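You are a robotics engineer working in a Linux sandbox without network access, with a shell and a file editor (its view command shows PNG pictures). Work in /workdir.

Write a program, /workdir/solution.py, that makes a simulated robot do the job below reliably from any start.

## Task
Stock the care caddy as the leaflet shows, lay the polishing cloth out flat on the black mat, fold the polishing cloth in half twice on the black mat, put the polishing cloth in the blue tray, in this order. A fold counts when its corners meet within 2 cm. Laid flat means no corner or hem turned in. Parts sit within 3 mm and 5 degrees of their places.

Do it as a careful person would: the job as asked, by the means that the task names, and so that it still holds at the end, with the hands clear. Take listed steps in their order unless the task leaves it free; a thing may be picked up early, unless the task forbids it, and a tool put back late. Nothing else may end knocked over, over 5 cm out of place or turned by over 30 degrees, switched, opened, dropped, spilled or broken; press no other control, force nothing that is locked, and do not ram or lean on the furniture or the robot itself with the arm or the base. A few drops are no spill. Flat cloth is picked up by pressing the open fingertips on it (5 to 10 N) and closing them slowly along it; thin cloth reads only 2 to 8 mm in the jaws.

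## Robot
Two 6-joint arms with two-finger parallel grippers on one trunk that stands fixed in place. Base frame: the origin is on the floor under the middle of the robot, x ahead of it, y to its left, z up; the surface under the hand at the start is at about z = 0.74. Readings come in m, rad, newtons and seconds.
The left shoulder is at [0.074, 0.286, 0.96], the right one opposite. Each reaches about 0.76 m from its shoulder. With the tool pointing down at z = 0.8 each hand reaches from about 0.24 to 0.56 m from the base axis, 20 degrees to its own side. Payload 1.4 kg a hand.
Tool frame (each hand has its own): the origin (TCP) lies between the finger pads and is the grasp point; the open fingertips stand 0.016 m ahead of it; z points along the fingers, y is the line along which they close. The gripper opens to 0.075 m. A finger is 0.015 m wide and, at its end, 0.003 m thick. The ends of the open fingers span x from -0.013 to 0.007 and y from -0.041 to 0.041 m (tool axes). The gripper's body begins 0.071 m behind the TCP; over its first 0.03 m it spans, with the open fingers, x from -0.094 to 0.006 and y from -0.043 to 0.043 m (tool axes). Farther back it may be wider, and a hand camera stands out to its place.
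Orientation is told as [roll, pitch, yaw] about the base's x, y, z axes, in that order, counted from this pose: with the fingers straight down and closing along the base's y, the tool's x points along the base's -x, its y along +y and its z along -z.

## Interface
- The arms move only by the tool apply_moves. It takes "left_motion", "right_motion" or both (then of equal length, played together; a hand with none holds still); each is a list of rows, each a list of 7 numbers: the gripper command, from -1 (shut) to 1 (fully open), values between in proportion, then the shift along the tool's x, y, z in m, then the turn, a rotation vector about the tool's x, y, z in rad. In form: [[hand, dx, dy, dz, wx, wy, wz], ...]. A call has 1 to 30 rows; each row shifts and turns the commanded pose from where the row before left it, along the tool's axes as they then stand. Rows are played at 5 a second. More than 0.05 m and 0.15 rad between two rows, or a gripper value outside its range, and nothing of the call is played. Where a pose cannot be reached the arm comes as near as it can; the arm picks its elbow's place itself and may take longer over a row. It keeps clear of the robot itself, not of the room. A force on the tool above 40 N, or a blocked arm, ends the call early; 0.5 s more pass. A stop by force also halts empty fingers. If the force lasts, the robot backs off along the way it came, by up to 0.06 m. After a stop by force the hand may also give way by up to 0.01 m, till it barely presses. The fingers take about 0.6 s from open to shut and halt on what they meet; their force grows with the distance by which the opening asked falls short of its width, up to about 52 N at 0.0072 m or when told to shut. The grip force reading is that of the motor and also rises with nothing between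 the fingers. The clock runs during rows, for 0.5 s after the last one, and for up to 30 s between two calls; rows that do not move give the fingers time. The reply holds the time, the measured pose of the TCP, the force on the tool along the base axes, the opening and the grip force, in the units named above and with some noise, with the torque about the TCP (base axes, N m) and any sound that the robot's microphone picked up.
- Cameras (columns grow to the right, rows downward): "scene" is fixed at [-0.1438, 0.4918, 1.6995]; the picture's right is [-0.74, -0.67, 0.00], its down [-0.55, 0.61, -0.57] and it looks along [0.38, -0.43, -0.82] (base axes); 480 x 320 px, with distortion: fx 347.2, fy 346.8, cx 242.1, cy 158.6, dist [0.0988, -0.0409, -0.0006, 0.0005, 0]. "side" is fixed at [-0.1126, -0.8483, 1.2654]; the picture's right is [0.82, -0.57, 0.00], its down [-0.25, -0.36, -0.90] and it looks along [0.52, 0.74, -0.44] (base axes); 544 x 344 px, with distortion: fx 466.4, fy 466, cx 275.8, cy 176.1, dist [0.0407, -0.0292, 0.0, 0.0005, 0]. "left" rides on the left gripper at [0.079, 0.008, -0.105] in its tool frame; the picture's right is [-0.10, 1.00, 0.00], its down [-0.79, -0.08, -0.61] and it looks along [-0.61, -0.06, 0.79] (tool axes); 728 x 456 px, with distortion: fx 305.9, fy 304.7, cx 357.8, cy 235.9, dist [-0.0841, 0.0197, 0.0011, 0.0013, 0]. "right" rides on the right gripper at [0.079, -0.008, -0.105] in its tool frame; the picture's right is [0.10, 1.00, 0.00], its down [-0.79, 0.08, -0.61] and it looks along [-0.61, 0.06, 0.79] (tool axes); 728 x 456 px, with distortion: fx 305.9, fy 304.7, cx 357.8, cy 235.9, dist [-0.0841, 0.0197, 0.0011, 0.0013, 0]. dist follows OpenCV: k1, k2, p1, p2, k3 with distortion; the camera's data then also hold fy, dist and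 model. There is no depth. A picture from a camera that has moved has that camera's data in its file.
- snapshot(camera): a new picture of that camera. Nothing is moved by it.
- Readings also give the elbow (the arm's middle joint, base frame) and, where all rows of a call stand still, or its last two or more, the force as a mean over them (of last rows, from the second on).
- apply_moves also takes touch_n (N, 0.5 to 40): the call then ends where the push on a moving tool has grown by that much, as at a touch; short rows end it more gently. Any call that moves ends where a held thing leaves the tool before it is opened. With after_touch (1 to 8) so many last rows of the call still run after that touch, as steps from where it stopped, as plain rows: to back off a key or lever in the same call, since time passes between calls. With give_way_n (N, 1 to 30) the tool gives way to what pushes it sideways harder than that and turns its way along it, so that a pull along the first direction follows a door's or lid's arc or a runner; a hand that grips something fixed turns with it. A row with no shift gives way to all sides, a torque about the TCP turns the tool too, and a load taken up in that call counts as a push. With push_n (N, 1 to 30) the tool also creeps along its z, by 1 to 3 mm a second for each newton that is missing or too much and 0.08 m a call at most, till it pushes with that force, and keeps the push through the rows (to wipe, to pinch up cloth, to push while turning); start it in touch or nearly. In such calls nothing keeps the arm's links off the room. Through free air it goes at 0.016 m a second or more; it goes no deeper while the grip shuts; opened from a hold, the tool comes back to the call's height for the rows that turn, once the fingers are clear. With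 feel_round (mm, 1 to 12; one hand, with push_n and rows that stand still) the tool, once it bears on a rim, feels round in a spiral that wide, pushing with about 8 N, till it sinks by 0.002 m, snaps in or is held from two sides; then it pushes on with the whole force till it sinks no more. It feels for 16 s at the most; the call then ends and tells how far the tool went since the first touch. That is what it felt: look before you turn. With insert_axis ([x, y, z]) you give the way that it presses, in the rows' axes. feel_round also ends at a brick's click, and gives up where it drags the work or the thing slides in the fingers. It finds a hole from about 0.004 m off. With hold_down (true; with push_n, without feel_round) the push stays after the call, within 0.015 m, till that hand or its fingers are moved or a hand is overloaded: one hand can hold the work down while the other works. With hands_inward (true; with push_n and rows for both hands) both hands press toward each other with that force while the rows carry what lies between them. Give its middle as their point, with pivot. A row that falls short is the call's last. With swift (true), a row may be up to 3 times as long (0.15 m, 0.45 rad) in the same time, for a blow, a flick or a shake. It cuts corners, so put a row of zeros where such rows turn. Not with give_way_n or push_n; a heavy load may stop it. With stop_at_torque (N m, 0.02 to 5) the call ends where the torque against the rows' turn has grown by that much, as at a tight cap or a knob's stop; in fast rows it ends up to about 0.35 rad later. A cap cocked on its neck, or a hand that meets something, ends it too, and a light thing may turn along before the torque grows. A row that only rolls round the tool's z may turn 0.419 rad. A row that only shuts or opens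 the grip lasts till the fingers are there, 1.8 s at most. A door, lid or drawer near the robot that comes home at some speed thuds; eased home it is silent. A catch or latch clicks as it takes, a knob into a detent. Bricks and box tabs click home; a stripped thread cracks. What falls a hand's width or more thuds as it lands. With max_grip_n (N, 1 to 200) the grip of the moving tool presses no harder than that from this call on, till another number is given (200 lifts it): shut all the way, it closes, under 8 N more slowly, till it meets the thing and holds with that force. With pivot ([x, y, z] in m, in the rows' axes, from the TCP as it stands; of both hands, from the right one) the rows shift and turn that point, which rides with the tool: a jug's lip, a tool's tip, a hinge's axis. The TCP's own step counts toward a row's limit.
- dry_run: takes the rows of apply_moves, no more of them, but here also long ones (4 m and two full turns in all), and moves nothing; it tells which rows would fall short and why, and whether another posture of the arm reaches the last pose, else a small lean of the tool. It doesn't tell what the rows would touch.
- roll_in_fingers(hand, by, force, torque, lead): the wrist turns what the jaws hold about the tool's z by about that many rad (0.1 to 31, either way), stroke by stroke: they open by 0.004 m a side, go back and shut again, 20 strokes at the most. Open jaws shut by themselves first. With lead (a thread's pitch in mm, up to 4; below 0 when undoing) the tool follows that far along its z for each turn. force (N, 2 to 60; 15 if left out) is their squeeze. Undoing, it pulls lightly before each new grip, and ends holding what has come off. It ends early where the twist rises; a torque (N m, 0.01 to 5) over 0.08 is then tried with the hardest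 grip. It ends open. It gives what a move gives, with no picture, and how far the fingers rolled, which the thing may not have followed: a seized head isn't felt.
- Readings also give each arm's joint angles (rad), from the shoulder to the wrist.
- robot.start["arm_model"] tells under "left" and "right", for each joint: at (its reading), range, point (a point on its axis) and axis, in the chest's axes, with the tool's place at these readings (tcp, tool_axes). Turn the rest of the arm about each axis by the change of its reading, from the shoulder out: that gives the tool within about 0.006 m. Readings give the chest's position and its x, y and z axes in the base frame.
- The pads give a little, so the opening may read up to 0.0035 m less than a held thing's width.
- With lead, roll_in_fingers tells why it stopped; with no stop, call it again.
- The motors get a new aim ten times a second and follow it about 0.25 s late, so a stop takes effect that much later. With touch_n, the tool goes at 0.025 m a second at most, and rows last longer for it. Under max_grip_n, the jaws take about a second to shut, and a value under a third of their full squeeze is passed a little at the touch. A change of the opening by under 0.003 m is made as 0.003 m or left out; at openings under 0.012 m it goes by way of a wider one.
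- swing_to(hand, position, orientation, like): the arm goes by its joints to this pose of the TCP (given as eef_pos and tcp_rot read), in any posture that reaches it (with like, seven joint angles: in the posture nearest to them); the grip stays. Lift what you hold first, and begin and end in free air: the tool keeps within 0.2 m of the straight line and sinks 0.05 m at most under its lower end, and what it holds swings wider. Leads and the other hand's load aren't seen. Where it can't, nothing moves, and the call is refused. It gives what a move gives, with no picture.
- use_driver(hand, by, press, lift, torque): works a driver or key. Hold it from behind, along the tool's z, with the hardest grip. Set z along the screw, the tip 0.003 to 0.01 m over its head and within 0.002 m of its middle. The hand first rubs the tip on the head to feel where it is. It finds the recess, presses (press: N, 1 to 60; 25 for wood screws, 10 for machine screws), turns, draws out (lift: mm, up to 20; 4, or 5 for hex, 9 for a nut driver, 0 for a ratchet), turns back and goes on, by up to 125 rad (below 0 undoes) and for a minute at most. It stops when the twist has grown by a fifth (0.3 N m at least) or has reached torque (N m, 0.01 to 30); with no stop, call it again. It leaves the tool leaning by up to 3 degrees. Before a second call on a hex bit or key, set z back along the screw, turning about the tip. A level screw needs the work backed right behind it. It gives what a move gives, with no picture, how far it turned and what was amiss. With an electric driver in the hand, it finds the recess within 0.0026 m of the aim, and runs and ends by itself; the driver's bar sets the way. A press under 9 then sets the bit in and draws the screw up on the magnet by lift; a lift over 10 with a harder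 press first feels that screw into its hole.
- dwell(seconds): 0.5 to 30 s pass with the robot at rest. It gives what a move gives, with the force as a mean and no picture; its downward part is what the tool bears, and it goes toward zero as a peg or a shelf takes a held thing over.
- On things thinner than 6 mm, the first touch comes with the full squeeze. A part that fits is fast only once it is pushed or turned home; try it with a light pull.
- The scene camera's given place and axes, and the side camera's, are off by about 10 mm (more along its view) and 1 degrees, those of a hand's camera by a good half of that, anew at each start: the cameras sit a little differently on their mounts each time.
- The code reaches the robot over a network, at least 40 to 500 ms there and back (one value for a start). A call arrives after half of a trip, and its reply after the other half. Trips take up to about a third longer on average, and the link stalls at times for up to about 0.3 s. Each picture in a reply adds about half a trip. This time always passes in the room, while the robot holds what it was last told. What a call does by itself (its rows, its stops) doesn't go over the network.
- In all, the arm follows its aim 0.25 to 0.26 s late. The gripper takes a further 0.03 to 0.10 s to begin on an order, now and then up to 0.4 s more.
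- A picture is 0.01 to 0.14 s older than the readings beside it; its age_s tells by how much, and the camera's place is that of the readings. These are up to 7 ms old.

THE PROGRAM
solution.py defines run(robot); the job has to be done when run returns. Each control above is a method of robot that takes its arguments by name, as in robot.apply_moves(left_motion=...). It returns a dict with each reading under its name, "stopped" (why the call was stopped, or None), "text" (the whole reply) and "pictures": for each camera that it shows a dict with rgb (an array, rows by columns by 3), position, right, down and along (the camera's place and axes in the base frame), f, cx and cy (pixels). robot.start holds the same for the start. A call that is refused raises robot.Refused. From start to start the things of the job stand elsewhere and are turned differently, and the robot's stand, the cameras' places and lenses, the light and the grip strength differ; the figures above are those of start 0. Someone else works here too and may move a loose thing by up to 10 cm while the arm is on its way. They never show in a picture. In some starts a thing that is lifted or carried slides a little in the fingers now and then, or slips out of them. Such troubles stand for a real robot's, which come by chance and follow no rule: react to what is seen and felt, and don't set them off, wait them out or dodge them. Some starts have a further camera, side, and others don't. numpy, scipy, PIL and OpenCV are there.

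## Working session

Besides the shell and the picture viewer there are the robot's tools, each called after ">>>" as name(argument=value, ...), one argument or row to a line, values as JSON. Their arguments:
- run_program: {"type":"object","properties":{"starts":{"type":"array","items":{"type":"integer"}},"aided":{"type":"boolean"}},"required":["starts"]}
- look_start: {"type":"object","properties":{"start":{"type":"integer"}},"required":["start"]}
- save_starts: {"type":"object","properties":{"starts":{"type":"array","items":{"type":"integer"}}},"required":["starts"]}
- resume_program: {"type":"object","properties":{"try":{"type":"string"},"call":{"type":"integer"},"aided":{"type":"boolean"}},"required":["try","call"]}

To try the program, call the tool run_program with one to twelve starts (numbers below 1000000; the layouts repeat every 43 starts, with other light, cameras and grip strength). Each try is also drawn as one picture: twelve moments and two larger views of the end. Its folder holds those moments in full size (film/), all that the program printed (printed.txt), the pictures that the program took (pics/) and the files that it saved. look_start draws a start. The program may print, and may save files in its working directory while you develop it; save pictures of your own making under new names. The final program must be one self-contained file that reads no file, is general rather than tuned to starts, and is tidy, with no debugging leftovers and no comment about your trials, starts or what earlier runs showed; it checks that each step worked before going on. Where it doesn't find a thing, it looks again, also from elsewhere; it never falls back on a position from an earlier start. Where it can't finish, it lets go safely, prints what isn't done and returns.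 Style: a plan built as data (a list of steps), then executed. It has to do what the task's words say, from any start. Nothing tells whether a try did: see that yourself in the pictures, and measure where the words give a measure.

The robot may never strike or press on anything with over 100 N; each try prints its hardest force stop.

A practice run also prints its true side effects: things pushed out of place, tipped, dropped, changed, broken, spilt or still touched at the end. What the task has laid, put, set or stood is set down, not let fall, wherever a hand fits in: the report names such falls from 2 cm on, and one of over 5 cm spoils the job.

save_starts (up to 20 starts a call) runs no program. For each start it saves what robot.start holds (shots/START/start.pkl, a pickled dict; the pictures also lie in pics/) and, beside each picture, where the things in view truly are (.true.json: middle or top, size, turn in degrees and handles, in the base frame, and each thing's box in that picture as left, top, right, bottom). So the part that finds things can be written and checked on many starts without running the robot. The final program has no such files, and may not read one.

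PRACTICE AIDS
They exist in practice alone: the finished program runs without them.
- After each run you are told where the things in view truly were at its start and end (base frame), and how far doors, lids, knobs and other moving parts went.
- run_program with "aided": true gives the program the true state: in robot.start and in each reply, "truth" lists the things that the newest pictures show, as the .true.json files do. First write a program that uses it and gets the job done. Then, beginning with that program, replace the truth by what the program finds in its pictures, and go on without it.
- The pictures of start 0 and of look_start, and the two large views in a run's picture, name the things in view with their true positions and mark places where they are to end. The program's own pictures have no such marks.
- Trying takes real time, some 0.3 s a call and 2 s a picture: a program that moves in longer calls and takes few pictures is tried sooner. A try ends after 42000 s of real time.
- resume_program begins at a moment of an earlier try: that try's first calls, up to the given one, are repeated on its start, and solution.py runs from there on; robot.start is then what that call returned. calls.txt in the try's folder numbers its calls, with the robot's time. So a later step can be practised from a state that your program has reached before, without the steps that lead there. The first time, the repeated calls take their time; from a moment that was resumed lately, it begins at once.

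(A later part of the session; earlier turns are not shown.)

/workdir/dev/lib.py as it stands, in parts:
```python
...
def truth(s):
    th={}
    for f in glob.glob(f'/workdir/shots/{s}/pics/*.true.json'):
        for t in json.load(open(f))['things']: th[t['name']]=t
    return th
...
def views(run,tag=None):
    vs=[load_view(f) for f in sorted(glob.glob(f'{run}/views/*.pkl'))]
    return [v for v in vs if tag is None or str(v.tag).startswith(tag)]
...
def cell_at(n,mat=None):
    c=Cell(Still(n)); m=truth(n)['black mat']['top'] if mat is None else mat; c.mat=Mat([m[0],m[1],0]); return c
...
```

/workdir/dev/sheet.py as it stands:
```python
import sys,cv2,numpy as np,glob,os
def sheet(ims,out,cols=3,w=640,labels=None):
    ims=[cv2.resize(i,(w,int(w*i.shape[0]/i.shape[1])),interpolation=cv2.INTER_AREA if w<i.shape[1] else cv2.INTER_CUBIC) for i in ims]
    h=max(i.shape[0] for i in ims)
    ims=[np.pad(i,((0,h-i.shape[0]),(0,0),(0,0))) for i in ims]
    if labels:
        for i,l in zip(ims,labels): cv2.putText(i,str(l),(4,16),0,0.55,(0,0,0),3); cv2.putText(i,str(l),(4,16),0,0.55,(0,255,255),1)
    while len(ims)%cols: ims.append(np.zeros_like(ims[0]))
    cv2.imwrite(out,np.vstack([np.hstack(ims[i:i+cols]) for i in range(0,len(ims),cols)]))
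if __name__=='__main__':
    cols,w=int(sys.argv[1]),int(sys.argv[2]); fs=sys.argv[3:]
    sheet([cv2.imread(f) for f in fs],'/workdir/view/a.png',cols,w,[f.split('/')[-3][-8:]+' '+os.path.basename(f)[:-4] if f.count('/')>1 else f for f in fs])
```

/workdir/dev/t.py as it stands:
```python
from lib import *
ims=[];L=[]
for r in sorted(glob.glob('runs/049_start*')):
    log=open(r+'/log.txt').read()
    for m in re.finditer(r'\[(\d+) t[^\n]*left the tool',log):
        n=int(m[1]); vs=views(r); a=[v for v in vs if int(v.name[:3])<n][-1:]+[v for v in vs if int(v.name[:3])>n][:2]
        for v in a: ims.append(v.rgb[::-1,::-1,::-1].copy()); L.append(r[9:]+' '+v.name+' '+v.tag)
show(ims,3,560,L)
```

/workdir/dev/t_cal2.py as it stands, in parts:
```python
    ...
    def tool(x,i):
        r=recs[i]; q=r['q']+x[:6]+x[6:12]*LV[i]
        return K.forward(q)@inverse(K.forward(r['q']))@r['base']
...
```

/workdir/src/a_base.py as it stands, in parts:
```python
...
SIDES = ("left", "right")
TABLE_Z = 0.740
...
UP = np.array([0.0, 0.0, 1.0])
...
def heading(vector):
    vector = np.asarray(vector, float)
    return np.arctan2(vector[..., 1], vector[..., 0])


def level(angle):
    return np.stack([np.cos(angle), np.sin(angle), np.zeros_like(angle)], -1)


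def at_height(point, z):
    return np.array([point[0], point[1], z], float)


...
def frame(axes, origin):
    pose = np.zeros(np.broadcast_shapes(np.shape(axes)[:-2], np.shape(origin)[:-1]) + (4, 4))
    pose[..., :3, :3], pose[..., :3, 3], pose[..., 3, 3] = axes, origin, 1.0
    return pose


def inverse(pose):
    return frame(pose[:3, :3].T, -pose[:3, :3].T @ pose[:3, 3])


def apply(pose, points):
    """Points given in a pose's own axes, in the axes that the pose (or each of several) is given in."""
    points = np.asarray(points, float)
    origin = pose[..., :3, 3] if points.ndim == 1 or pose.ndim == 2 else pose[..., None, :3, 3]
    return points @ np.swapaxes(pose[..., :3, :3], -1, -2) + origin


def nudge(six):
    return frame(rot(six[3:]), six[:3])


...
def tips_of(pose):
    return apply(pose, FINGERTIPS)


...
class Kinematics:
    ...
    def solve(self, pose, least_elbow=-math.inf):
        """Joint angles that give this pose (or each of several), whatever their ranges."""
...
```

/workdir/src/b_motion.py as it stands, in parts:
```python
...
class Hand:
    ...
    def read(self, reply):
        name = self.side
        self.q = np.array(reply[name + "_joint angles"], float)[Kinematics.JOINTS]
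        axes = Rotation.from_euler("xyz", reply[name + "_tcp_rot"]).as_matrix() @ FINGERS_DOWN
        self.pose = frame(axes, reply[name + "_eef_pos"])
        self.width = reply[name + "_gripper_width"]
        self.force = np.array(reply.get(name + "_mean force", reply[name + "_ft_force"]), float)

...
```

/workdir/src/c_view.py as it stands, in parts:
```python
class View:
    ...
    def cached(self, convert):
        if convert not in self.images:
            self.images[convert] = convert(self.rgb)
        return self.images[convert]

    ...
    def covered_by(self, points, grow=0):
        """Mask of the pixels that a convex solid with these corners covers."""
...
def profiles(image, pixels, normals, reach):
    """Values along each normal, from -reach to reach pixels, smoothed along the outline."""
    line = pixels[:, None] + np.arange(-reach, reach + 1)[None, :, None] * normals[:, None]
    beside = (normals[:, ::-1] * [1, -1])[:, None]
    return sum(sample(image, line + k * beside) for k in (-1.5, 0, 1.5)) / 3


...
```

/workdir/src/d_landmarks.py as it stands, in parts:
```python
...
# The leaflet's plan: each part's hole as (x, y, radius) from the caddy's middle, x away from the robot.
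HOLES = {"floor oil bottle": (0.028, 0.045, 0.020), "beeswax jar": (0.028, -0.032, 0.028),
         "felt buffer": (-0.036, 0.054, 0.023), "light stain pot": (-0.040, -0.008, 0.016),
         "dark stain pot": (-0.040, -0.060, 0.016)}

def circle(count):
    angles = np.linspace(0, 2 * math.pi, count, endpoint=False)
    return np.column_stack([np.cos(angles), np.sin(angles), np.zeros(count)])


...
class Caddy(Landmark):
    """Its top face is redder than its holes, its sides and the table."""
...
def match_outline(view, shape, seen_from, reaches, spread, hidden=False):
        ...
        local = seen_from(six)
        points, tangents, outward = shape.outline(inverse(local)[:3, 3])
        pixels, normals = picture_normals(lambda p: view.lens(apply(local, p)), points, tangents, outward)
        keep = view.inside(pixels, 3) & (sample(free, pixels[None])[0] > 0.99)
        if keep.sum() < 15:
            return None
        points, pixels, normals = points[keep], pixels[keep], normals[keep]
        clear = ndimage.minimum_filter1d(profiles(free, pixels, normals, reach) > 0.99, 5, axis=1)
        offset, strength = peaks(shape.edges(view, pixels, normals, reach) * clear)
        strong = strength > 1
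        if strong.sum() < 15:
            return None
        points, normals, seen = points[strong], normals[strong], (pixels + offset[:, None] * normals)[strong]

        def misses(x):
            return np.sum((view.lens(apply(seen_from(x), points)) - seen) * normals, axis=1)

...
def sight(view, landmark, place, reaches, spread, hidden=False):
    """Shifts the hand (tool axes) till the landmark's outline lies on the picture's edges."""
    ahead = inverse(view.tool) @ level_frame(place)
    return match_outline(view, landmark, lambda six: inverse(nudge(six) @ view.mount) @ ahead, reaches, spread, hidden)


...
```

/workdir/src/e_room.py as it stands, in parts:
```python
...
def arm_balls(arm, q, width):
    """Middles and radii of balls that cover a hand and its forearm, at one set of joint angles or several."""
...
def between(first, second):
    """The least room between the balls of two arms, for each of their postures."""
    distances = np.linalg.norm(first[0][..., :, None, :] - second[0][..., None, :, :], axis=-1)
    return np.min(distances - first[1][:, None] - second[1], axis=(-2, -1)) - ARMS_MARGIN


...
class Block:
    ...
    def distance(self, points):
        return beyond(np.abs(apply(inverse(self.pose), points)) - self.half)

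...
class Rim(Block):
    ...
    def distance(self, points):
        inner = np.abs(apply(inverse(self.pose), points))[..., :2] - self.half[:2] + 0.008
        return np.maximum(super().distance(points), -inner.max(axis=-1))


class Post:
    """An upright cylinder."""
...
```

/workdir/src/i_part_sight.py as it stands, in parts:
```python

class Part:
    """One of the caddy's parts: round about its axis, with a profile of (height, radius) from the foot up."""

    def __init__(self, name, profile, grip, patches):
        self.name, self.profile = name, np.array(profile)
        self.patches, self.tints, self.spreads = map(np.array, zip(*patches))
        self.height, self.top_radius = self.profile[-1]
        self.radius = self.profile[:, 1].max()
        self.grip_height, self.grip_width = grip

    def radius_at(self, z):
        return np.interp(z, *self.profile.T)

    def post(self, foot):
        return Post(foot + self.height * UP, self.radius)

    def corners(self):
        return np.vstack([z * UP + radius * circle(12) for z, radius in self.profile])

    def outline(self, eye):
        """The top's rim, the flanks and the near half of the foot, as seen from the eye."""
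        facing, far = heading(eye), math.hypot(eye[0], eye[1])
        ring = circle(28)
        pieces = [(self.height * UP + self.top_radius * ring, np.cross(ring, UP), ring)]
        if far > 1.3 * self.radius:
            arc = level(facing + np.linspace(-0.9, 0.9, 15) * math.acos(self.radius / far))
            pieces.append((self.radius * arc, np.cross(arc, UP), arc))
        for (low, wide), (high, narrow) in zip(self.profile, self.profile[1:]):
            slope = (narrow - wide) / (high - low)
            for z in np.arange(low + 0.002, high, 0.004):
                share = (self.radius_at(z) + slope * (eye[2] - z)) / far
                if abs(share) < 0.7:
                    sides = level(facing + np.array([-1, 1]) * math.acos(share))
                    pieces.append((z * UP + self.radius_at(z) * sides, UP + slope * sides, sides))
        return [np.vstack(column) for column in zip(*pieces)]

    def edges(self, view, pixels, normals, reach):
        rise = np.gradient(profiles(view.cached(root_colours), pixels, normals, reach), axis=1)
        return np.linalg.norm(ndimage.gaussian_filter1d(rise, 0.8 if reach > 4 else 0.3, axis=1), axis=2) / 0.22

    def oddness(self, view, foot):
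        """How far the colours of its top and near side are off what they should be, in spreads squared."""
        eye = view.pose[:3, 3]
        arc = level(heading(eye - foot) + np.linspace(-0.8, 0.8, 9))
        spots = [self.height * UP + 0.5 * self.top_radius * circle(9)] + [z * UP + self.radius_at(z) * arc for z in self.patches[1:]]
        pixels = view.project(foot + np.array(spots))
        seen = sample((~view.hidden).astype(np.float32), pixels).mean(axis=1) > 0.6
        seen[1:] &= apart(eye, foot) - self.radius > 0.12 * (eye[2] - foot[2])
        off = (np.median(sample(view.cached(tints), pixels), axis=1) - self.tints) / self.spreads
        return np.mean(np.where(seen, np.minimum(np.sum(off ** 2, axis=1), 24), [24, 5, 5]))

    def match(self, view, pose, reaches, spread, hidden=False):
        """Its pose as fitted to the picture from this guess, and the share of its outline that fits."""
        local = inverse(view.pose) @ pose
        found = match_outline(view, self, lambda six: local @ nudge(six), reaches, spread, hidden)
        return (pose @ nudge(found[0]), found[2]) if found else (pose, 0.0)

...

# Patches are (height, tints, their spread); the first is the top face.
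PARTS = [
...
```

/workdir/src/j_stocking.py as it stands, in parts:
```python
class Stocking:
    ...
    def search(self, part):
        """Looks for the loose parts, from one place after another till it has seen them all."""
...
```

>>> run_program(
  starts=[0,1,2],
)

```text
start 0: the program ran to its end; ended at 26 s after 226 calls; force stops 0; side effects: none; picture: runs/051_start0/film.png
truly, at the start (base frame, m): floor oil bottle middle [0.245, -0.443, 0.79], turned -50.0 degrees; beeswax jar middle [0.261, -0.24, 0.76], turned -5.0 degrees; felt buffer middle [0.305, -0.36, 0.764], turned 150.0 degrees; light stain pot middle [0.306, -0.436, 0.763], turned -168.0 degrees; dark stain pot middle [0.224, -0.334, 0.763], turned -3.0 degrees; polishing cloth middle [0.533, 0.367, 0.763], its own corners [[0.502, 0.348, 0.741], [0.568, 0.28, 0.741], [0.49, 0.31, 0.763], [0.569, 0.472, 0.741]], 20% lying open; black mat top [0.353, 0.03, 0.744], turned -90.0 degrees; tray top [0.276, 0.393, 0.744], turned -92.0 degrees; care caddy middle [0.423, -0.295, 0.753], turned -90.0 degrees; leaflet middle [0.667, -0.212, 0.873], turned -90.0 degrees; blue tray middle [0.276, 0.393, 0.75], turned -92.0 degrees; yellow plug middle [0.33, -0.58, 0.747], turned -90.0 degrees
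truly, at the end (base frame, m): floor oil bottle middle [0.245, -0.443, 0.79], turned -50.0 degrees; beeswax jar middle [0.261, -0.24, 0.76], turned -5.0 degrees; felt buffer middle [0.305, -0.36, 0.764], turned 150.0 degrees; light stain pot middle [0.306, -0.436, 0.763], turned -168.0 degrees; dark stain pot middle [0.224, -0.334, 0.763], turned -3.0 degrees; polishing cloth middle [0.533, 0.367, 0.763], its own corners [[0.502, 0.348, 0.741], [0.568, 0.28, 0.741], [0.49, 0.31, 0.763], [0.569, 0.472, 0.741]], 20% lying open; black mat top [0.353, 0.03, 0.744], turned -90.0 degrees; tray top [0.276, 0.393, 0.744], turned -92.0 degrees; blue tray middle [0.276, 0.393, 0.75], turned -92.0 degrees; shipping label middle [0.323, 0.655, 0.815], turned -90.0 degrees; yellow plug middle [0.33, -0.58, 0.747], turned -90.0 degrees; care caddy middle [0.423, -0.295, 0.753], turned -90.0 degrees; yellow lead middle [0.231, -0.61, 0.743]; label feeder middle [0.349, 0.655, 0.777], turned -90.0 degrees; yellow plug middle [0.33, -0.64, 0.747], turned -90.0 degrees; gypsum cube middle [0.423, -0.648, 0.775], turned -90.0 degrees

start 1: the program ran to its end; ended at 43 s after 234 calls; force stops 0; side effects: none; picture: runs/051_start1/film.png
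truly, at the start (base frame, m): floor oil bottle middle [0.496, -0.47, 0.79], turned -82.0 degrees; beeswax jar middle [0.398, -0.307, 0.76], turned -86.0 degrees; felt buffer middle [0.374, -0.43, 0.764], turned 149.0 degrees; light stain pot middle [0.309, -0.308, 0.763], turned 63.0 degrees; dark stain pot middle [0.312, -0.244, 0.763], turned -3.0 degrees; polishing cloth middle [0.656, 0.312, 0.762], its own corners [[0.618, 0.295, 0.741], [0.689, 0.221, 0.741], [0.615, 0.256, 0.757], [0.686, 0.434, 0.741]], 21% lying open; black mat top [0.453, -0.02, 0.744], turned -90.0 degrees; tray top [0.409, 0.331, 0.744], turned -96.0 degrees; yellow lead middle [0.331, -0.66, 0.743]; yellow plug middle [0.43, -0.63, 0.747], turned -90.0 degrees; blue tray middle [0.409, 0.331, 0.75], turned -96.0 degrees; yellow plug middle [0.43, -0.69, 0.747], turned -90.0 degrees; care caddy middle [0.523, -0.345, 0.753], turned -90.0 degrees; gypsum cube middle [0.523, -0.698, 0.775], turned -90.0 degrees; red plug middle [0.43, -0.774, 0.747], turned -90.0 degrees; cement cube middle [0.523, -0.776, 0.775], turned -90.0 degrees
truly, at the end (base frame, m): floor oil bottle middle [0.496, -0.47, 0.79], turned -82.0 degrees; beeswax jar middle [0.398, -0.307, 0.76], turned -86.0 degrees; felt buffer middle [0.374, -0.43, 0.764], turned 149.0 degrees; light stain pot middle [0.309, -0.308, 0.763], turned 63.0 degrees; dark stain pot middle [0.312, -0.244, 0.763], turned -3.0 degrees; polishing cloth middle [0.656, 0.312, 0.762], its own corners [[0.618, 0.295, 0.741], [0.689, 0.221, 0.741], [0.615, 0.256, 0.757], [0.686, 0.434, 0.741]], 21% lying open; black mat top [0.453, -0.02, 0.744], turned -90.0 degrees; tray top [0.409, 0.331, 0.744], turned -96.0 degrees; shipping label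 middle [0.423, 0.605, 0.815], turned -90.0 degrees; blue tray middle [0.409, 0.331, 0.75], turned -96.0 degrees; label feeder middle [0.449, 0.605, 0.777], turned -90.0 degrees; yellow lead middle [0.331, -0.66, 0.743]; care caddy middle [0.523, -0.345, 0.753], turned -90.0 degrees; yellow plug middle [0.43, -0.63, 0.747], turned -90.0 degrees; yellow plug middle [0.43, -0.69, 0.747], turned -90.0 degrees; gypsum cube middle [0.523, -0.698, 0.775], turned -90.0 degrees

start 2: the program ran to its end; ended at 103 s after 249 calls; force stops 0; side effects: none; picture: runs/051_start2/film.png
truly, at the start (base frame, m): floor oil bottle middle [0.287, -0.136, 0.79], turned -171.0 degrees; beeswax jar middle [0.266, -0.22, 0.76], turned -117.0 degrees; felt buffer middle [0.222, -0.304, 0.764], turned -170.0 degrees; light stain pot middle [0.348, -0.331, 0.763], turned 10.0 degrees; dark stain pot middle [0.208, -0.112, 0.763], turned 158.0 degrees; polishing cloth middle [0.549, 0.512, 0.766], its own corners [[0.507, 0.484, 0.741], [0.568, 0.4, 0.741], [0.494, 0.47, 0.759], [0.601, 0.571, 0.741]], 20% lying open; black mat top [0.353, 0.13, 0.744], turned -90.0 degrees; tray top [0.284, 0.485, 0.744], turned -99.0 degrees; care caddy middle [0.423, -0.195, 0.753], turned -90.0 degrees; blue tray middle [0.284, 0.485, 0.75], turned -99.0 degrees; leaflet middle [0.664, -0.119, 0.873], turned -91.0 degrees
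truly, at the end (base frame, m): floor oil bottle middle [0.287, -0.136, 0.79], turned -171.0 degrees; beeswax jar middle [0.266, -0.22, 0.76], turned -117.0 degrees; felt buffer middle [0.222, -0.304, 0.764], turned -170.0 degrees; light stain pot middle [0.348, -0.331, 0.763], turned 10.0 degrees; dark stain pot middle [0.208, -0.112, 0.763], turned 158.0 degrees; polishing cloth middle [0.549, 0.512, 0.766], its own corners [[0.507, 0.484, 0.741], [0.568, 0.4, 0.741], [0.494, 0.47, 0.759], [0.601, 0.571, 0.741]], 20% lying open; black mat top [0.353, 0.13, 0.744], turned -90.0 degrees; tray top [0.284, 0.485, 0.744], turned -99.0 degrees; blue tray middle [0.284, 0.485, 0.75], turned -99.0 degrees; yellow plug middle [0.33, -0.48, 0.747], turned -90.0 degrees; yellow lead middle [0.232, -0.51, 0.743]; yellow plug middle [0.33, -0.54, 0.747], turned -90.0 degrees; gypsum cube middle [0.423, -0.548, 0.775], turned -90.0 degrees; red plug middle [0.33, -0.624, 0.747], turned -90.0 degrees; cement cube middle [0.423, -0.626, 0.775], turned -90.0 degrees; care caddy middle [0.423, -0.195, 0.753], turned -90.0 degrees
```

```bash
cd /workdir; cut -c1-1100 runs/051_start0/log.txt; grep -n "dry_run" dev/x_probe.py dev/x_cloth3.py | cut -c1-200
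```

```text
[1 t3.6 r5] {'stopped': None, 'text': "left hand would fall short: row 14, 15, 16, 17, 18, 19, 20, 21, 22, 23, 24, 25, 26, 27, 28, 29 (row 14: the arm would meet the robot's body; short by 0.006 m and 0.0 rad; no clear posture reaches the last pose from here)", 'left hand would fall short': "row 14, 15, 16, 17, 18, 19, 20, 21, 22, 23, 24, 25, 26, 27, 28, 29 (row 14: the arm would meet the robot's body; short by 0.006 m and 0.0 rad; no clear posture reaches the last pose from here)", 'pictures': {}}
[1 t3.6 r5] {'stopped': None, 'text': "right hand would fall short: row 17, 18, 19, 20, 21, 22, 23, 24, 25, 26, 27, 28, 29 (row 17: the arm would meet the robot's body; short by 0.005 m and 0.0 rad; no clear posture reaches the last pose from here)", 'right hand would fall short': "row 17, 18, 19, 20, 21, 22, 23, 24, 25, 26, 27, 28, 29 (row 17: the arm would meet the robot's body; short by 0.005 m and 0.0 rad; no clear posture reaches the last pose from here)", 'pictures': {}}
[1 t3.6 r5] {'stopped': None, 'text': "left hand would fall short: row 18, 19, 20, 21, 22, 23, 24, 25, 26, 27, 28, 29 (row 18: the arm would meet the robot's body; short by 0.007 m and 0.0 rad; no clear posture reaches the last pose from here)", 'left hand would fall short': "row 18, 19, 20, 21, 22, 23, 24, 25, 26, 27, 28, 29 (row 18: the arm would meet the robot's body; short by 0.007 m and 0.0 rad; no clear posture reaches the last pose from here)", 'pictures': {}}
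[1 t3.6 r52] {'stopped': None, 'text': "left hand would fall short: row 1, 2, 3, 4, 5, 6, 7, 8, 9, 10, 11, 12, 13, 14, 15, 16, 17, 18, 19, 20, 21, 22, 23, 24, 25, 26, 27, 28, 29, 30 (row 1: the arm would meet the robot's body; short by 0.016 m and 0.07 rad; no clear posture reaches the last pose from here; it does with the tool turned by [-0.209, 0.105, -0.105] rad about the base axes)", 'left hand would fall short': "row 1, 2, 3, 4, 5, 6, 7, 8, 9, 10, 11, 12, 13, 14, 15, 16, 17, 18, 19, 20, 21, 22, 23, 24, 25, 26, 27, 28, 29, 30 (row 1: the arm would meet the robot's body; short by 0.016 m and 0.07 rad; no clear posture reaches the last pose from here; it does with the tool turned by [-0.209, 0.105, -0.105] rad about the base axes)", 'pictures': {}}
[1 t3.6 r52] {'stopped': None, 'text': 'every row is in reach', 'every row is in reach': '', 'pictures': {}}
dev/x_probe.py:34:        try: text = c.rig.robot._r.dry_run(**{s+'_motion': rows_of(c.hands[s], p[:k]) for s, p in paths.items()})['text']
dev/x_cloth3.py:126:        say('probe', lean, yaw, c.rig.robot.dry_run(left_motion=rows)['text'][:700])
```

```bash
cd /workdir; cat > dev/t_dry.py <<'E'
from lib import *
import re
c=cell_at(0); D=[]
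for f in glob.glob('runs/051_start*/dry.pkl'): D+=pickle.load(open(f,'rb'))
B=[];A=[]
for d in D:
    m=re.search(r"\(row (\d+): ([^;]*); short by ([\d.]+) m and ([\d.]+)",d[-1])
    if d[0]=='body':
        _,s,poses,g,t=d
        if m and int(m[1])>2 and 'body' in m[2]: B.append((s,poses[int(m[1])-2],poses[int(m[1])-1],g,float(m[3])))
    else:
        ms=[(int(a),b) for a,b in re.findall(r"\(row (\d+): ([^;]*);",d[-1])]
        if ms and min(ms)[0]>3 and 'other' in min(ms)[1]: r=min(ms)[0]; A.append({s:d[1][s][r-2] for s in SIDES})
print(len(D),len(B),len(A))
if __name__=='__main__':
  rows=[]
  for s,p,p2,g,sh in B:
    arm=c.hands[s].arm; mid,rad=arm_balls(arm,arm.solve(p),(g+1)/2*.075); dd=c.room.things['robot'].distance(mid)-rad; i=dd.argmin(); tip=tips_of(p)
    rows.append((i,dd[i]*1000,*tip*1000*[1,c.hands[s].sign,1],math.degrees(heading(p[:3,1])-math.pi/2)*c.hands[s].sign,math.degrees(math.acos(-p[2,2])),g,*mid[i]*1000))
  rows=np.array(rows)
  for i in np.unique(rows[:,0]): r=rows[rows[:,0]==i]; print(int(i),len(r),np.percentile(r[:,1],[0,10,50,90,100]).round())
  for r in rows[np.argsort(-rows[:,1])][:30]: print(r.round().astype(int).tolist())
  v=np.array([between(*[arm_balls(c.hands[s].arm,c.hands[s].arm.solve(a[s]),.045) for s in SIDES]) for a in A]); print('arms',np.percentile(v*1000,[0,10,25,50,75,90,100]).round())
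E
./py dev/t_dry.py
```

```text
706 355 55Traceback (most recent call last):
  File "/workdir/dev/t_dry.py", line 19, in <module>
    rows.append((i,dd[i]*1000,*tip*1000*[1,c.hands[s].sign,1],math.degrees(heading(p[:3,1])-math.pi/2)*c.hands[s].sign,math.degrees(math.acos(-p[2,2])),g,*mid[i]*1000))
                                                                                                                                    ~~~~~~~~~^^^^^^^^^
ValueError: math domain error
```

```bash
cd /workdir; sed -i 's/math.acos(-p\[2,2\])/math.acos(min(1,-p[2,2]))/' dev/t_dry.py; ./py dev/t_dry.py
```

```text
706 355 55
0 24 [-12.  -2.  16.  47.  91.]
1 4 [39. 39. 40. 40. 40.]
5 19 [-6. -1.  5. 18. 37.]
6 2 [ 2.  3.  7. 10. 11.]
7 7 [ 1.  2.  9. 15. 22.]
8 5 [-1.  1.  7. 16. 21.]
10 7 [ 7.  9. 11. 22. 22.]
11 43 [-2.  1.  8. 17. 37.]
12 1 [19. 19. 19. 19. 19.]
13 9 [ 2.  5. 11. 17. 22.]
14 28 [-10.  -3.   7.  40.  74.]
15 3 [39. 39. 39. 39. 39.]
19 19 [-0.  0.  4. 18. 31.]
20 1 [10. 10. 10. 10. 10.]
21 5 [ 1.  3. 20. 23. 24.]
22 4 [ 4.  7. 17. 20. 21.]
23 1 [23. 23. 23. 23. 23.]
24 3 [ 4.  5.  7. 15. 17.]
25 33 [-3. -0.  4. 15. 21.]
26 2 [ 3.  4. 11. 17. 18.]
27 4 [ 1.  2. 12. 19. 19.]
28 4 [ 7.  9. 13. 18. 21.]
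30 9 [11. 12. 17. 19. 21.]
33 1 [22. 22. 22. 22. 22.]
34 22 [ 4. 13. 17. 22. 24.]
36 12 [ 7. 10. 19. 23. 23.]
41 83 [-20. -13.  -4.   5. 100.]
[41, 100, 264, 271, 900, -4, 24, 0, 135, -279, 986]
[0, 91, 252, 355, 900, 7, 24, 0, 247, -369, 902]
[14, 74, 234, 220, 900, -7, 24, 0, 228, -192, 902]
[0, 66, 228, 368, 900, 32, 16, 0, 218, -379, 902]
[0, 50, 216, 401, 900, 32, 16, 1, 194, -431, 902]
[41, 47, 252, 350, 830, 25, 16, 0, 147, -301, 933]
[41, 45, 222, 290, 800, -4, 0, 1, 139, -297, 931]
[0, 42, 162, 421, 900, 58, 8, 1, 129, -439, 903]
[1, 40, 186, 293, 900, 81, 8, 0, 172, -300, 902]
[1, 40, 186, 309, 900, 91, 8, 0, 171, -313, 902]
[14, 40, 156, 268, 900, 28, 0, 1, 137, 300, 903]
[0, 40, 168, 232, 900, -120, 0, 0, 156, 241, 903]
[14, 40, 150, 236, 900, 16, 0, 1, 138, 271, 903]
[0, 40, 162, 335, 900, -30, 0, 1, 141, 304, 903]
[14, 40, 168, 407, 900, -75, 0, 0, 153, -405, 903]
[0, 40, 180, 327, 900, 37, 0, 0, 162, -348, 903]
[14, 40, 156, 331, 900, 50, 8, 1, 126, 353, 903]
[14, 40, 186, 296, 900, 259, 8, 0, 159, -304, 903]
[14, 40, 186, 328, 900, -65, 8, 1, 151, -315, 903]
[14, 40, 186, 330, 900, -61, 8, 1, 152, -315, 903]
[14, 40, 186, 328, 900, -68, 8, 0, 159, -319, 903]
[14, 40, 174, 356, 900, -64, 8, 0, 159, -351, 903]
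[15, 39, 162, 237, 900, 42, 8, 0, 155, 251, 902]
[15, 39, 180, 276, 900, 67, 8, 0, 156, 291, 902]
[15, 39, 156, 358, 900, -264, 8, 0, 141, 361, 902]
[1, 39, 162, 257, 900, 40, 8, 0, 156, -272, 902]
[14, 39, 156, 229, 900, 13, 16, 0, 150, 243, 902]
[0, 39, 156, 396, 900, 124, 16, 1, 127, -373, 902]
[0, 39, 150, 393, 900, -12, 16, 0, 141, 367, 902]
[0, 39, 180, 307, 900, -31, 24, 1, 158, 277, 902]
arms [-67. -39. -25. -12.   4.  20.  37.]
```

```bash
cd /workdir; cat > /tmp/a.py <<'E'
from t_dry import *
rows=[]
for s,p,p2,g,sh in B:
    arm=c.hands[s].arm; mid,rad=arm_balls(arm,arm.solve(p),(g+1)/2*.075); mid=mid[:-5];rad=rad[:-5]
    m=np.full(len(rad),.022); m[-1]=.006; m[-2]=.015
    slab=(c.room.things['robot'].distance(mid)-rad-m).min()
    post=(Post([*arm.base[:2],1.0],0.0).distance(mid)-rad); 
    rows.append((slab*1000,post.min()*1000,post.argmin(),mid[post.argmin(),2]*1000))
rows=np.array(rows); print(arm.base,arm.points[1]); r=rows[rows[:,0]>3]; print(r[np.argsort(r[:,1])].round().astype(int).tolist())
print(np.percentile(rows[rows[:,0]<=3,0],[0,10,25,50,75,100]).round(), np.sort(rows[:,1])[:30].round())
for a in A:
    b=[arm_balls(c.hands[s].arm,c.hands[s].arm.solve(a[s]),.045) for s in SIDES]
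    d=np.linalg.norm(b[0][0][:,None]-b[1][0],axis=-1)-b[0][1][:,None]-b[1][1]; i,j=np.unravel_index(d.argmin(),d.shape); print((int(i),int(j),int(d.min()*1000)),end=' ')
E
cp /tmp/a.py dev/t.py; ./py dev/t.py
```

```text
706 355 55
[0.0602 0.3    0.9191] [0.0801 0.3    0.96  ]
[[18, 33, 41, 1018], [20, 37, 41, 1018], [18, 40, 41, 1031], [24, 41, 41, 916], [28, 44, 41, 1003], [44, 44, 41, 1003], [17, 47, 41, 986], [69, 49, 41, 986], [9, 51, 41, 961], [81, 52, 41, 986], [28, 53, 41, 931], [6, 53, 41, 971], [52, 54, 41, 986], [18, 54, 41, 1031], [15, 55, 41, 931], [24, 56, 41, 916], [17, 60, 41, 1049], [41, 60, 41, 933], [18, 63, 41, 1031], [15, 64, 41, 961], [17, 67, 30, 999], [18, 67, 41, 1031], [18, 68, 25, 968], [18, 69, 25, 968], [18, 72, 26, 971], [17, 72, 33, 1009], [17, 73, 11, 967], [18, 76, 30, 1000], [17, 76, 28, 999], [18, 77, 25, 968], [17, 77, 25, 967], [18, 78, 28, 999], [18, 81, 28, 996], [18, 81, 36, 999], [17, 81, 41, 1041], [18, 82, 28, 996], [17, 83, 30, 996], [17, 84, 30, 996]]
[-34. -22. -19. -14.  -7.   2.] [30. 33. 34. 34. 37. 40. 40. 40. 41. 42. 42. 42. 43. 43. 44. 44. 46. 47. 47. 49. 49. 51. 51. 52. 52. 53. 53. 53. 54. 54.]
(34, 34, 2) (36, 34, 3) (41, 41, -14) (41, 36, 17) (28, 36, 55) (41, 33, -9) (39, 39, 38) (34, 36, -20) (36, 30, 24) (34, 34, 22) (31, 36, 8) (36, 30, -4) (41, 40, -25) (28, 41, -35) (36, 33, 16) (34, 31, 25) (35, 36, 1) (34, 36, -10) (41, 40, -16) (34, 30, 43) (41, 37, -32) (28, 34, 4) (36, 36, 15) (28, 34, 39) (36, 34, 1) (41, 36, -4) (28, 36, 8) (40, 41, -1) (41, 36, -12) (34, 36, 6) (31, 34, 27) (30, 36, 26) (34, 41, 25) (34, 33, 37) (34, 34, -6) (36, 36, 16) (41, 41, 14) (36, 33, 11) (40, 40, -27) (36, 36, 2) (41, 34, 20) (36, 36, 10) (36, 36, -7) (28, 34, 24) (34, 41, -6) (41, 37, -21) (41, 28, -17) (31, 30, 19) (35, 36,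 8) (37, 41, -49) (34, 33, 17) (35, 36, 3) (34, 41, 46) (34, 30, -3) (31, 30, 46) 
```

```bash
cd /workdir; python3 - <<'E'
import re
p='src/d_landmarks.py'; s=open(p).read()
s=s.replace('''HOLES = {"floor oil bottle": (0.028, 0.045, 0.020), "beeswax jar": (0.028, -0.032, 0.028),
         "felt buffer": (-0.036, 0.054, 0.023), "light stain pot": (-0.040, -0.008, 0.016),
         "dark stain pot": (-0.040, -0.060, 0.016)}''','''HOLES = {"floor oil bottle": (0.028, 0.045, 0.0197), "beeswax jar": (0.026, -0.034, 0.0277),
         "felt buffer": (-0.036, 0.054, 0.0227), "light stain pot": (-0.040, -0.008, 0.0157),
         "dark stain pot": (-0.040, -0.060, 0.0157)}
HOLE_DEPTH = 0.014''')
s=s.replace("def edges(self, view, pixels, normals, reach):","def edges(self, view, points, pixels, normals, reach):").replace("shape.edges(view, pixels, normals, reach)","shape.edges(view, points, pixels, normals, reach)")
open(p,'w').write(s)
p='src/i_part_sight.py'; s=open(p).read()
a=s.index('class Part:'); b=s.index('    def oddness')
s=s[:a]+'''class Part:
    """One of the caddy's parts, round about its axis; heights count from its foot.

    walls are (from, to, radius); rings are lines round it as (height, radius, whether it gets paler upward);
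    patches are (height, radius, tints, their spread), the first being the top face."""

    def __init__(self, name, top, walls, rings, grip, patches):
        self.name, self.walls, self.rings = name, walls, rings
        self.height, self.top_radius = top
        self.radius = max(radius for _, _, radius in walls)
        self.grip_height, self.grip_width = grip
        self.patch_heights, self.patch_radii, self.tints, self.spreads = map(np.array, zip(*patches))

    def post(self, foot):
        return Post(foot + self.height * UP, self.radius)

    def corners(self):
        sizes = [(z, radius) for *ends, radius in self.walls for z in ends] + [(0.0, self.radius), (self.height, self.top_radius)]
        return np.vstack([z * UP + radius * circle(12) for z, radius in sizes])

    def outline(self, eye):
        """The top's rim, the flanks and the near half of each ring, as seen from the eye."""
        facing, far = heading(eye), math.hypot(eye[0], eye[1])
        ring = circle(28)
        pieces = [(self.height * UP + self.top_radius * ring, np.cross(ring, UP), ring)]
        if far > 1.4 * self.radius:
            arc = level(facing + np.linspace(-0.8, 0.8, 15) * math.acos(self.radius / far))
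            pieces += [(z * UP + radius * arc, np.cross(arc, UP), np.tile(UP, (15, 1))) for z, radius, _ in self.rings]
            for low, high, radius in self.walls:
                sides = level(facing + np.array([-1, 1]) * math.acos(radius / far))
                pieces += [(z * UP + radius * sides, np.tile(UP, (2, 1)), sides) for z in np.arange(low + 0.001, high, 0.003)]
        return [np.vstack(column) for column in zip(*pieces)]

    def edges(self, view, points, pixels, normals, reach):
        rise = np.gradient(profiles(view.cached(root_colours), pixels, normals, reach), axis=1)
        rise = ndimage.gaussian_filter1d(rise, 0.8 if reach > 4 else 0.3, axis=1) / 0.22
        paler = sum(way * (points[:, 2:] == z) for z, _, way in self.rings)
        return np.where(paler == 0, np.linalg.norm(rise, axis=2), 1.5 * paler * rise[..., 2])

'''+s[b:]
s=s.replace("[self.height * UP + 0.5 * self.top_radius * circle(9)] + [z * UP + self.radius_at(z) * arc for z in self.patches[1:]]","[z * UP + radius * (arc if i else circle(9)) for i, (z, radius) in enumerate(zip(self.patch_heights, self.patch_radii))]")
a=s.index('# Patches are')
s=s[:a]+'''POT = dict(top=(0.0468, 0.0149), walls=[(0.0057, 0.0263, 0.0149), (0.035, 0.046, 0.015)],
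           rings=[(0.0057, 0.0149, 1), (0.0263, 0.0149, -1)], grip=(0.042, 0.030))
PARTS = [
    Part("floor oil bottle", top=(0.0998, 0.0108), walls=[(0.003, 0.046, 0.0188), (0.048, 0.068, 0.0193), (0.086, 0.099, 0.0108)],
         rings=[(0.0003, 0.019, 0), (0.0475, 0.0193, 1), (0.0682, 0.0193, -1), (0.0858, 0.0108, 0)], grip=(0.060, 0.038),
         patches=[(0.100, 0.005, (-0.5, 0.14, -0.03), (0.45, 0.04, 0.08)), (0.025, 0.019, (-0.8, -0.24, 0.15), (0.35, 0.07, 0.08)),
                  (0.080, 0.015, (-0.3, -0.2, 0.13), (0.3, 0.12, 0.08))]),
    Part("beeswax jar", top=(0.0398, 0.0269), walls=[(0.0042, 0.0248, 0.0264), (0.029, 0.039, 0.027)],
         rings=[(0.0042, 0.0264, 1), (0.0248, 0.0264, -1)], grip=(0.036, 0.054),
         patches=[(0.040, 0.013, (0.3, 0.19, 0.75), (0.3, 0.1, 0.45)), (0.015, 0.027, (-0.16, 0.18, 0.18), (0.4, 0.04, 0.14)),
                  (0.034, 0.027, (-0.37, 0.33, 1.1), (0.35, 0.07, 0.35))]),
    Part("felt buffer", top=(0.0475, 0.0133), walls=[(0.002, 0.016, 0.022), (0.030, 0.044, 0.0151)],
         rings=[(0.0003, 0.0217, 0), (0.0085, 0.0218, -1), (0.0169, 0.0217, 0), (0.024, 0.0121, 0)], grip=(0.044, 0.030),
         patches=[(0.048, 0.007, (0.3, 0.32, 0.36), (0.2, 0.08, 0.1)), (0.012, 0.022, (-0.38, 0.35, 0.4), (0.35, 0.05, 0.08)),
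                  (0.036, 0.015, (-0.25, 0.41, 0.52), (0.35, 0.04, 0.07))]),
    Part("light stain pot", **POT,
         patches=[(0.047, 0.007, (0.54, 0.13, 0.05), (0.2, 0.05, 0.11)), (0.015, 0.015, (-0.13, 0.17, 0.13), (0.35, 0.04, 0.07)),
                  (0.038, 0.015, (0.05, 0.21, 0.26), (0.3, 0.04, 0.09))]),
    Part("dark stain pot", **POT,
         patches=[(0.047, 0.007, (-0.3, 0.36, 0.2), (0.35, 0.13, 0.14)), (0.015, 0.015, (-0.17, 0.16, 0.13), (0.4, 0.04, 0.07)),
                  (0.038, 0.015, (-1.0, 0.33, 0.29), (0.3, 0.12, 0.11))])]
'''
open(p,'w').write(s)
E
cat > dev/t_seat.py <<'E'
from lib import *
rows={p.name:[] for p in PARTS}; bad=[]
for run in sorted(glob.glob(f'runs/{sys.argv[1]}_start*')):
    vs=views(run); stood=None
    for a in vs:
        if a.tag not in('fetch','seat','seated','rim'): continue
        t=min((a.truth[p.name] for p in PARTS if p.name in a.truth), key=lambda t: np.linalg.norm(np.array(t['centre'])-a.tool[:3,3])); part=[p for p in PARTS if p.name==t['name']][0]
        if a.tag=='fetch':
            if a.tool[2,3]<TABLE_Z+part.grip_height+0.02:
                pose,share=part.match(a,frame(np.eye(3),at_height(a.tool[:3,3],TABLE_Z)),(12,6,3),[0.006]*3+[0.01]*3); stood=inverse(a.tool)@pose
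            continue
        pose,share=part.match(a,a.tool@stood,(10,5,3,2),[0.003,0.001,0.003,0.03,0.03,0.001])
        if share>.4: stood=inverse(a.tool)@pose
        cad=a.truth['care caddy']; C=Caddy([*cad['centre'][:2],math.radians(cad['yaw']+90)])
        hidden=a.covered_by(apply(a.tool@stood,part.corners()),4)
        for p in PARTS:
            if p is not part and p.name in a.truth: hidden|=a.covered_by(p.post(at_height(a.truth[p.name]['centre'],a.truth[p.name]['foot_top_z'][0])).corners(),4)
        seen=sight(a,C,C.place,(20,10,5,3,2),[0.006]*3+[0.008]*3,hidden)
        if not seen: print('none',run,a.name); continue
        P=a.tool@nudge(seen[0])@stood; est=apply(P,[0,0,part.height/2]); err=(est-t['centre'])*1000
        foot=apply(P,[0,0,0]); rows[part.name].append([*err,share,seen[2],np.degrees(np.hypot(*P[:2,2]))-t['tilt']])
        if np.hypot(*err[:2])>2: bad.append((run[-7:],a.name,part.name[:5],err.round(1).tolist(),round(share,2),round(seen[2],2),t['tilt']))
for n,r in rows.items():
    r=np.array(r); print(n,len(r),'median',np.median(r,0).round(2),'lat err pct',np.percentile(np.hypot(r[:,0],r[:,1]),[50,80,95]).round(1),'z sd',r[:,2].std().round(1))
for b in bad[:30]: print(b)
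print(len(bad))
E
./py dev/t_seat.py 049 | sed 's/np.float64//g'
```

```text
none runs/049_start5 153_right
floor oil bottle 36 median [ 0.9   0.45 -1.08  0.64  0.96 -0.21] lat err pct [1.3 1.6 2.8] z sd 0.6
beeswax jar 33 median [ 0.07  0.34 -0.8   0.85  0.92 -0.01] lat err pct [ 0.5 10.7 18.8] z sd 0.4
felt buffer 33 median [ 1.61  0.18 -1.32  0.8   0.94  0.23] lat err pct [ 1.8  8.9 11.7] z sd 1.0
light stain pot 39 median [ 0.93 -0.09 -0.79  0.8   0.89  0.  ] lat err pct [ 1.2  7.6 12.3] z sd 3.0
dark stain pot 18 median [ 2.03 -0.62 -1.73  0.89  0.83  0.01] lat err pct [2.2 8.3 9.7] z sd 1.9
('_start0', '060_right', 'beesw', [-16.8, 1.7, -0.9], (0.93), (0.26), 1)
('_start0', '066_right', 'beesw', [-19.0, 1.3, -0.8], (0.89), (0.26), 2)
('_start0', '074_right', 'beesw', [-17.3, 0.8, -0.9], (0.95), (0.15), 2)
('_start0', '095_right', 'felt ', [-13.3, -0.0, -1.9], (0.76), (0.39), 1)
('_start0', '101_right', 'felt ', [-7.7, -0.4, -1.3], (0.77), (0.28), 2)
('_start0', '106_right', 'felt ', [-5.3, -0.8, -0.5], (0.51), (0.4), 2)
('_start0', '121_right', 'light', [-10.1, 0.8, -1.7], (0.84), (0.35), 1)
('_start0', '127_right', 'light', [-12.5, 0.4, -0.6], (0.8), (0.43), 1)
('_start0', '131_right', 'light', [-12.3, -0.2, -1.2], (0.57), (0.41), 1)
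('start13', '108_right', 'felt ', [2.1, -0.3, -1.4], (0.5), (0.98), 6)
('start13', '164_right', 'dark ', [6.6, -5.1, 1.3], 0.0, (0.83), 1)
('start13', '170_right', 'dark ', [6.1, -4.1, 1.1], 0.0, (0.84), 4)
('start17', '082_right', 'felt ', [10.6, 0.9, -2.4], (0.84), (0.48), 1)
('start17', '088_right', 'felt ', [9.6, 0.1, -3.2], (0.78), (0.45), 4)
('start17', '096_right', 'felt ', [10.1, 0.7, -2.3], (0.63), (0.39), 4)
('start17', '116_right', 'light', [7.0, -2.7, -0.2], 0.0, (0.94), 0)
('start17', '122_right', 'light', [6.6, -3.1, -0.0], 0.0, (0.92), 1)
('start17', '130_right', 'light', [13.1, -1.1, -1.1], 0.0, (0.38), 1)
('_start2', '089_right', 'felt ', [-2.1, 1.0, -3.6], (0.74), (0.91), 0)
('start22', '087_right', 'felt ', [6.5, 0.8, -2.0], (0.83), (0.42), 5)
('start22', '095_right', 'felt ', [5.7, -0.2, -1.6], (0.56), (0.46), 5)
('start22', '149_right', 'dark ', [5.9, -0.7, -2.3], (0.93), (0.56), 3)
('start22', '157_right', 'dark ', [8.2, -0.6, -2.3], (0.95), (0.48), 3)
('start30', '107_right', 'felt ', [8.3, 3.4, -0.8], (0.2), (0.96), 0)
('start30', '113_right', 'felt ', [8.0, 3.4, 0.2], (0.23), (0.89), 1)
('start30', '120_right', 'felt ', [10.2, 2.7, -0.4], (0.23), (0.88), 3)
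('start30', '123_right', 'felt ', [15.5, 3.1, 0.2], (0.25), (0.93), 18)
('start33', '097_right', 'light', [7.6, -3.8, -14.6], (0.86), (0.42), 0)
('start33', '103_right', 'light', [7.2, -3.0, -12.3], (0.81), (0.45), 1)
('start33', '111_right', 'light', [5.7, -1.1, -8.4], (0.61), (0.46), 1)
43
```

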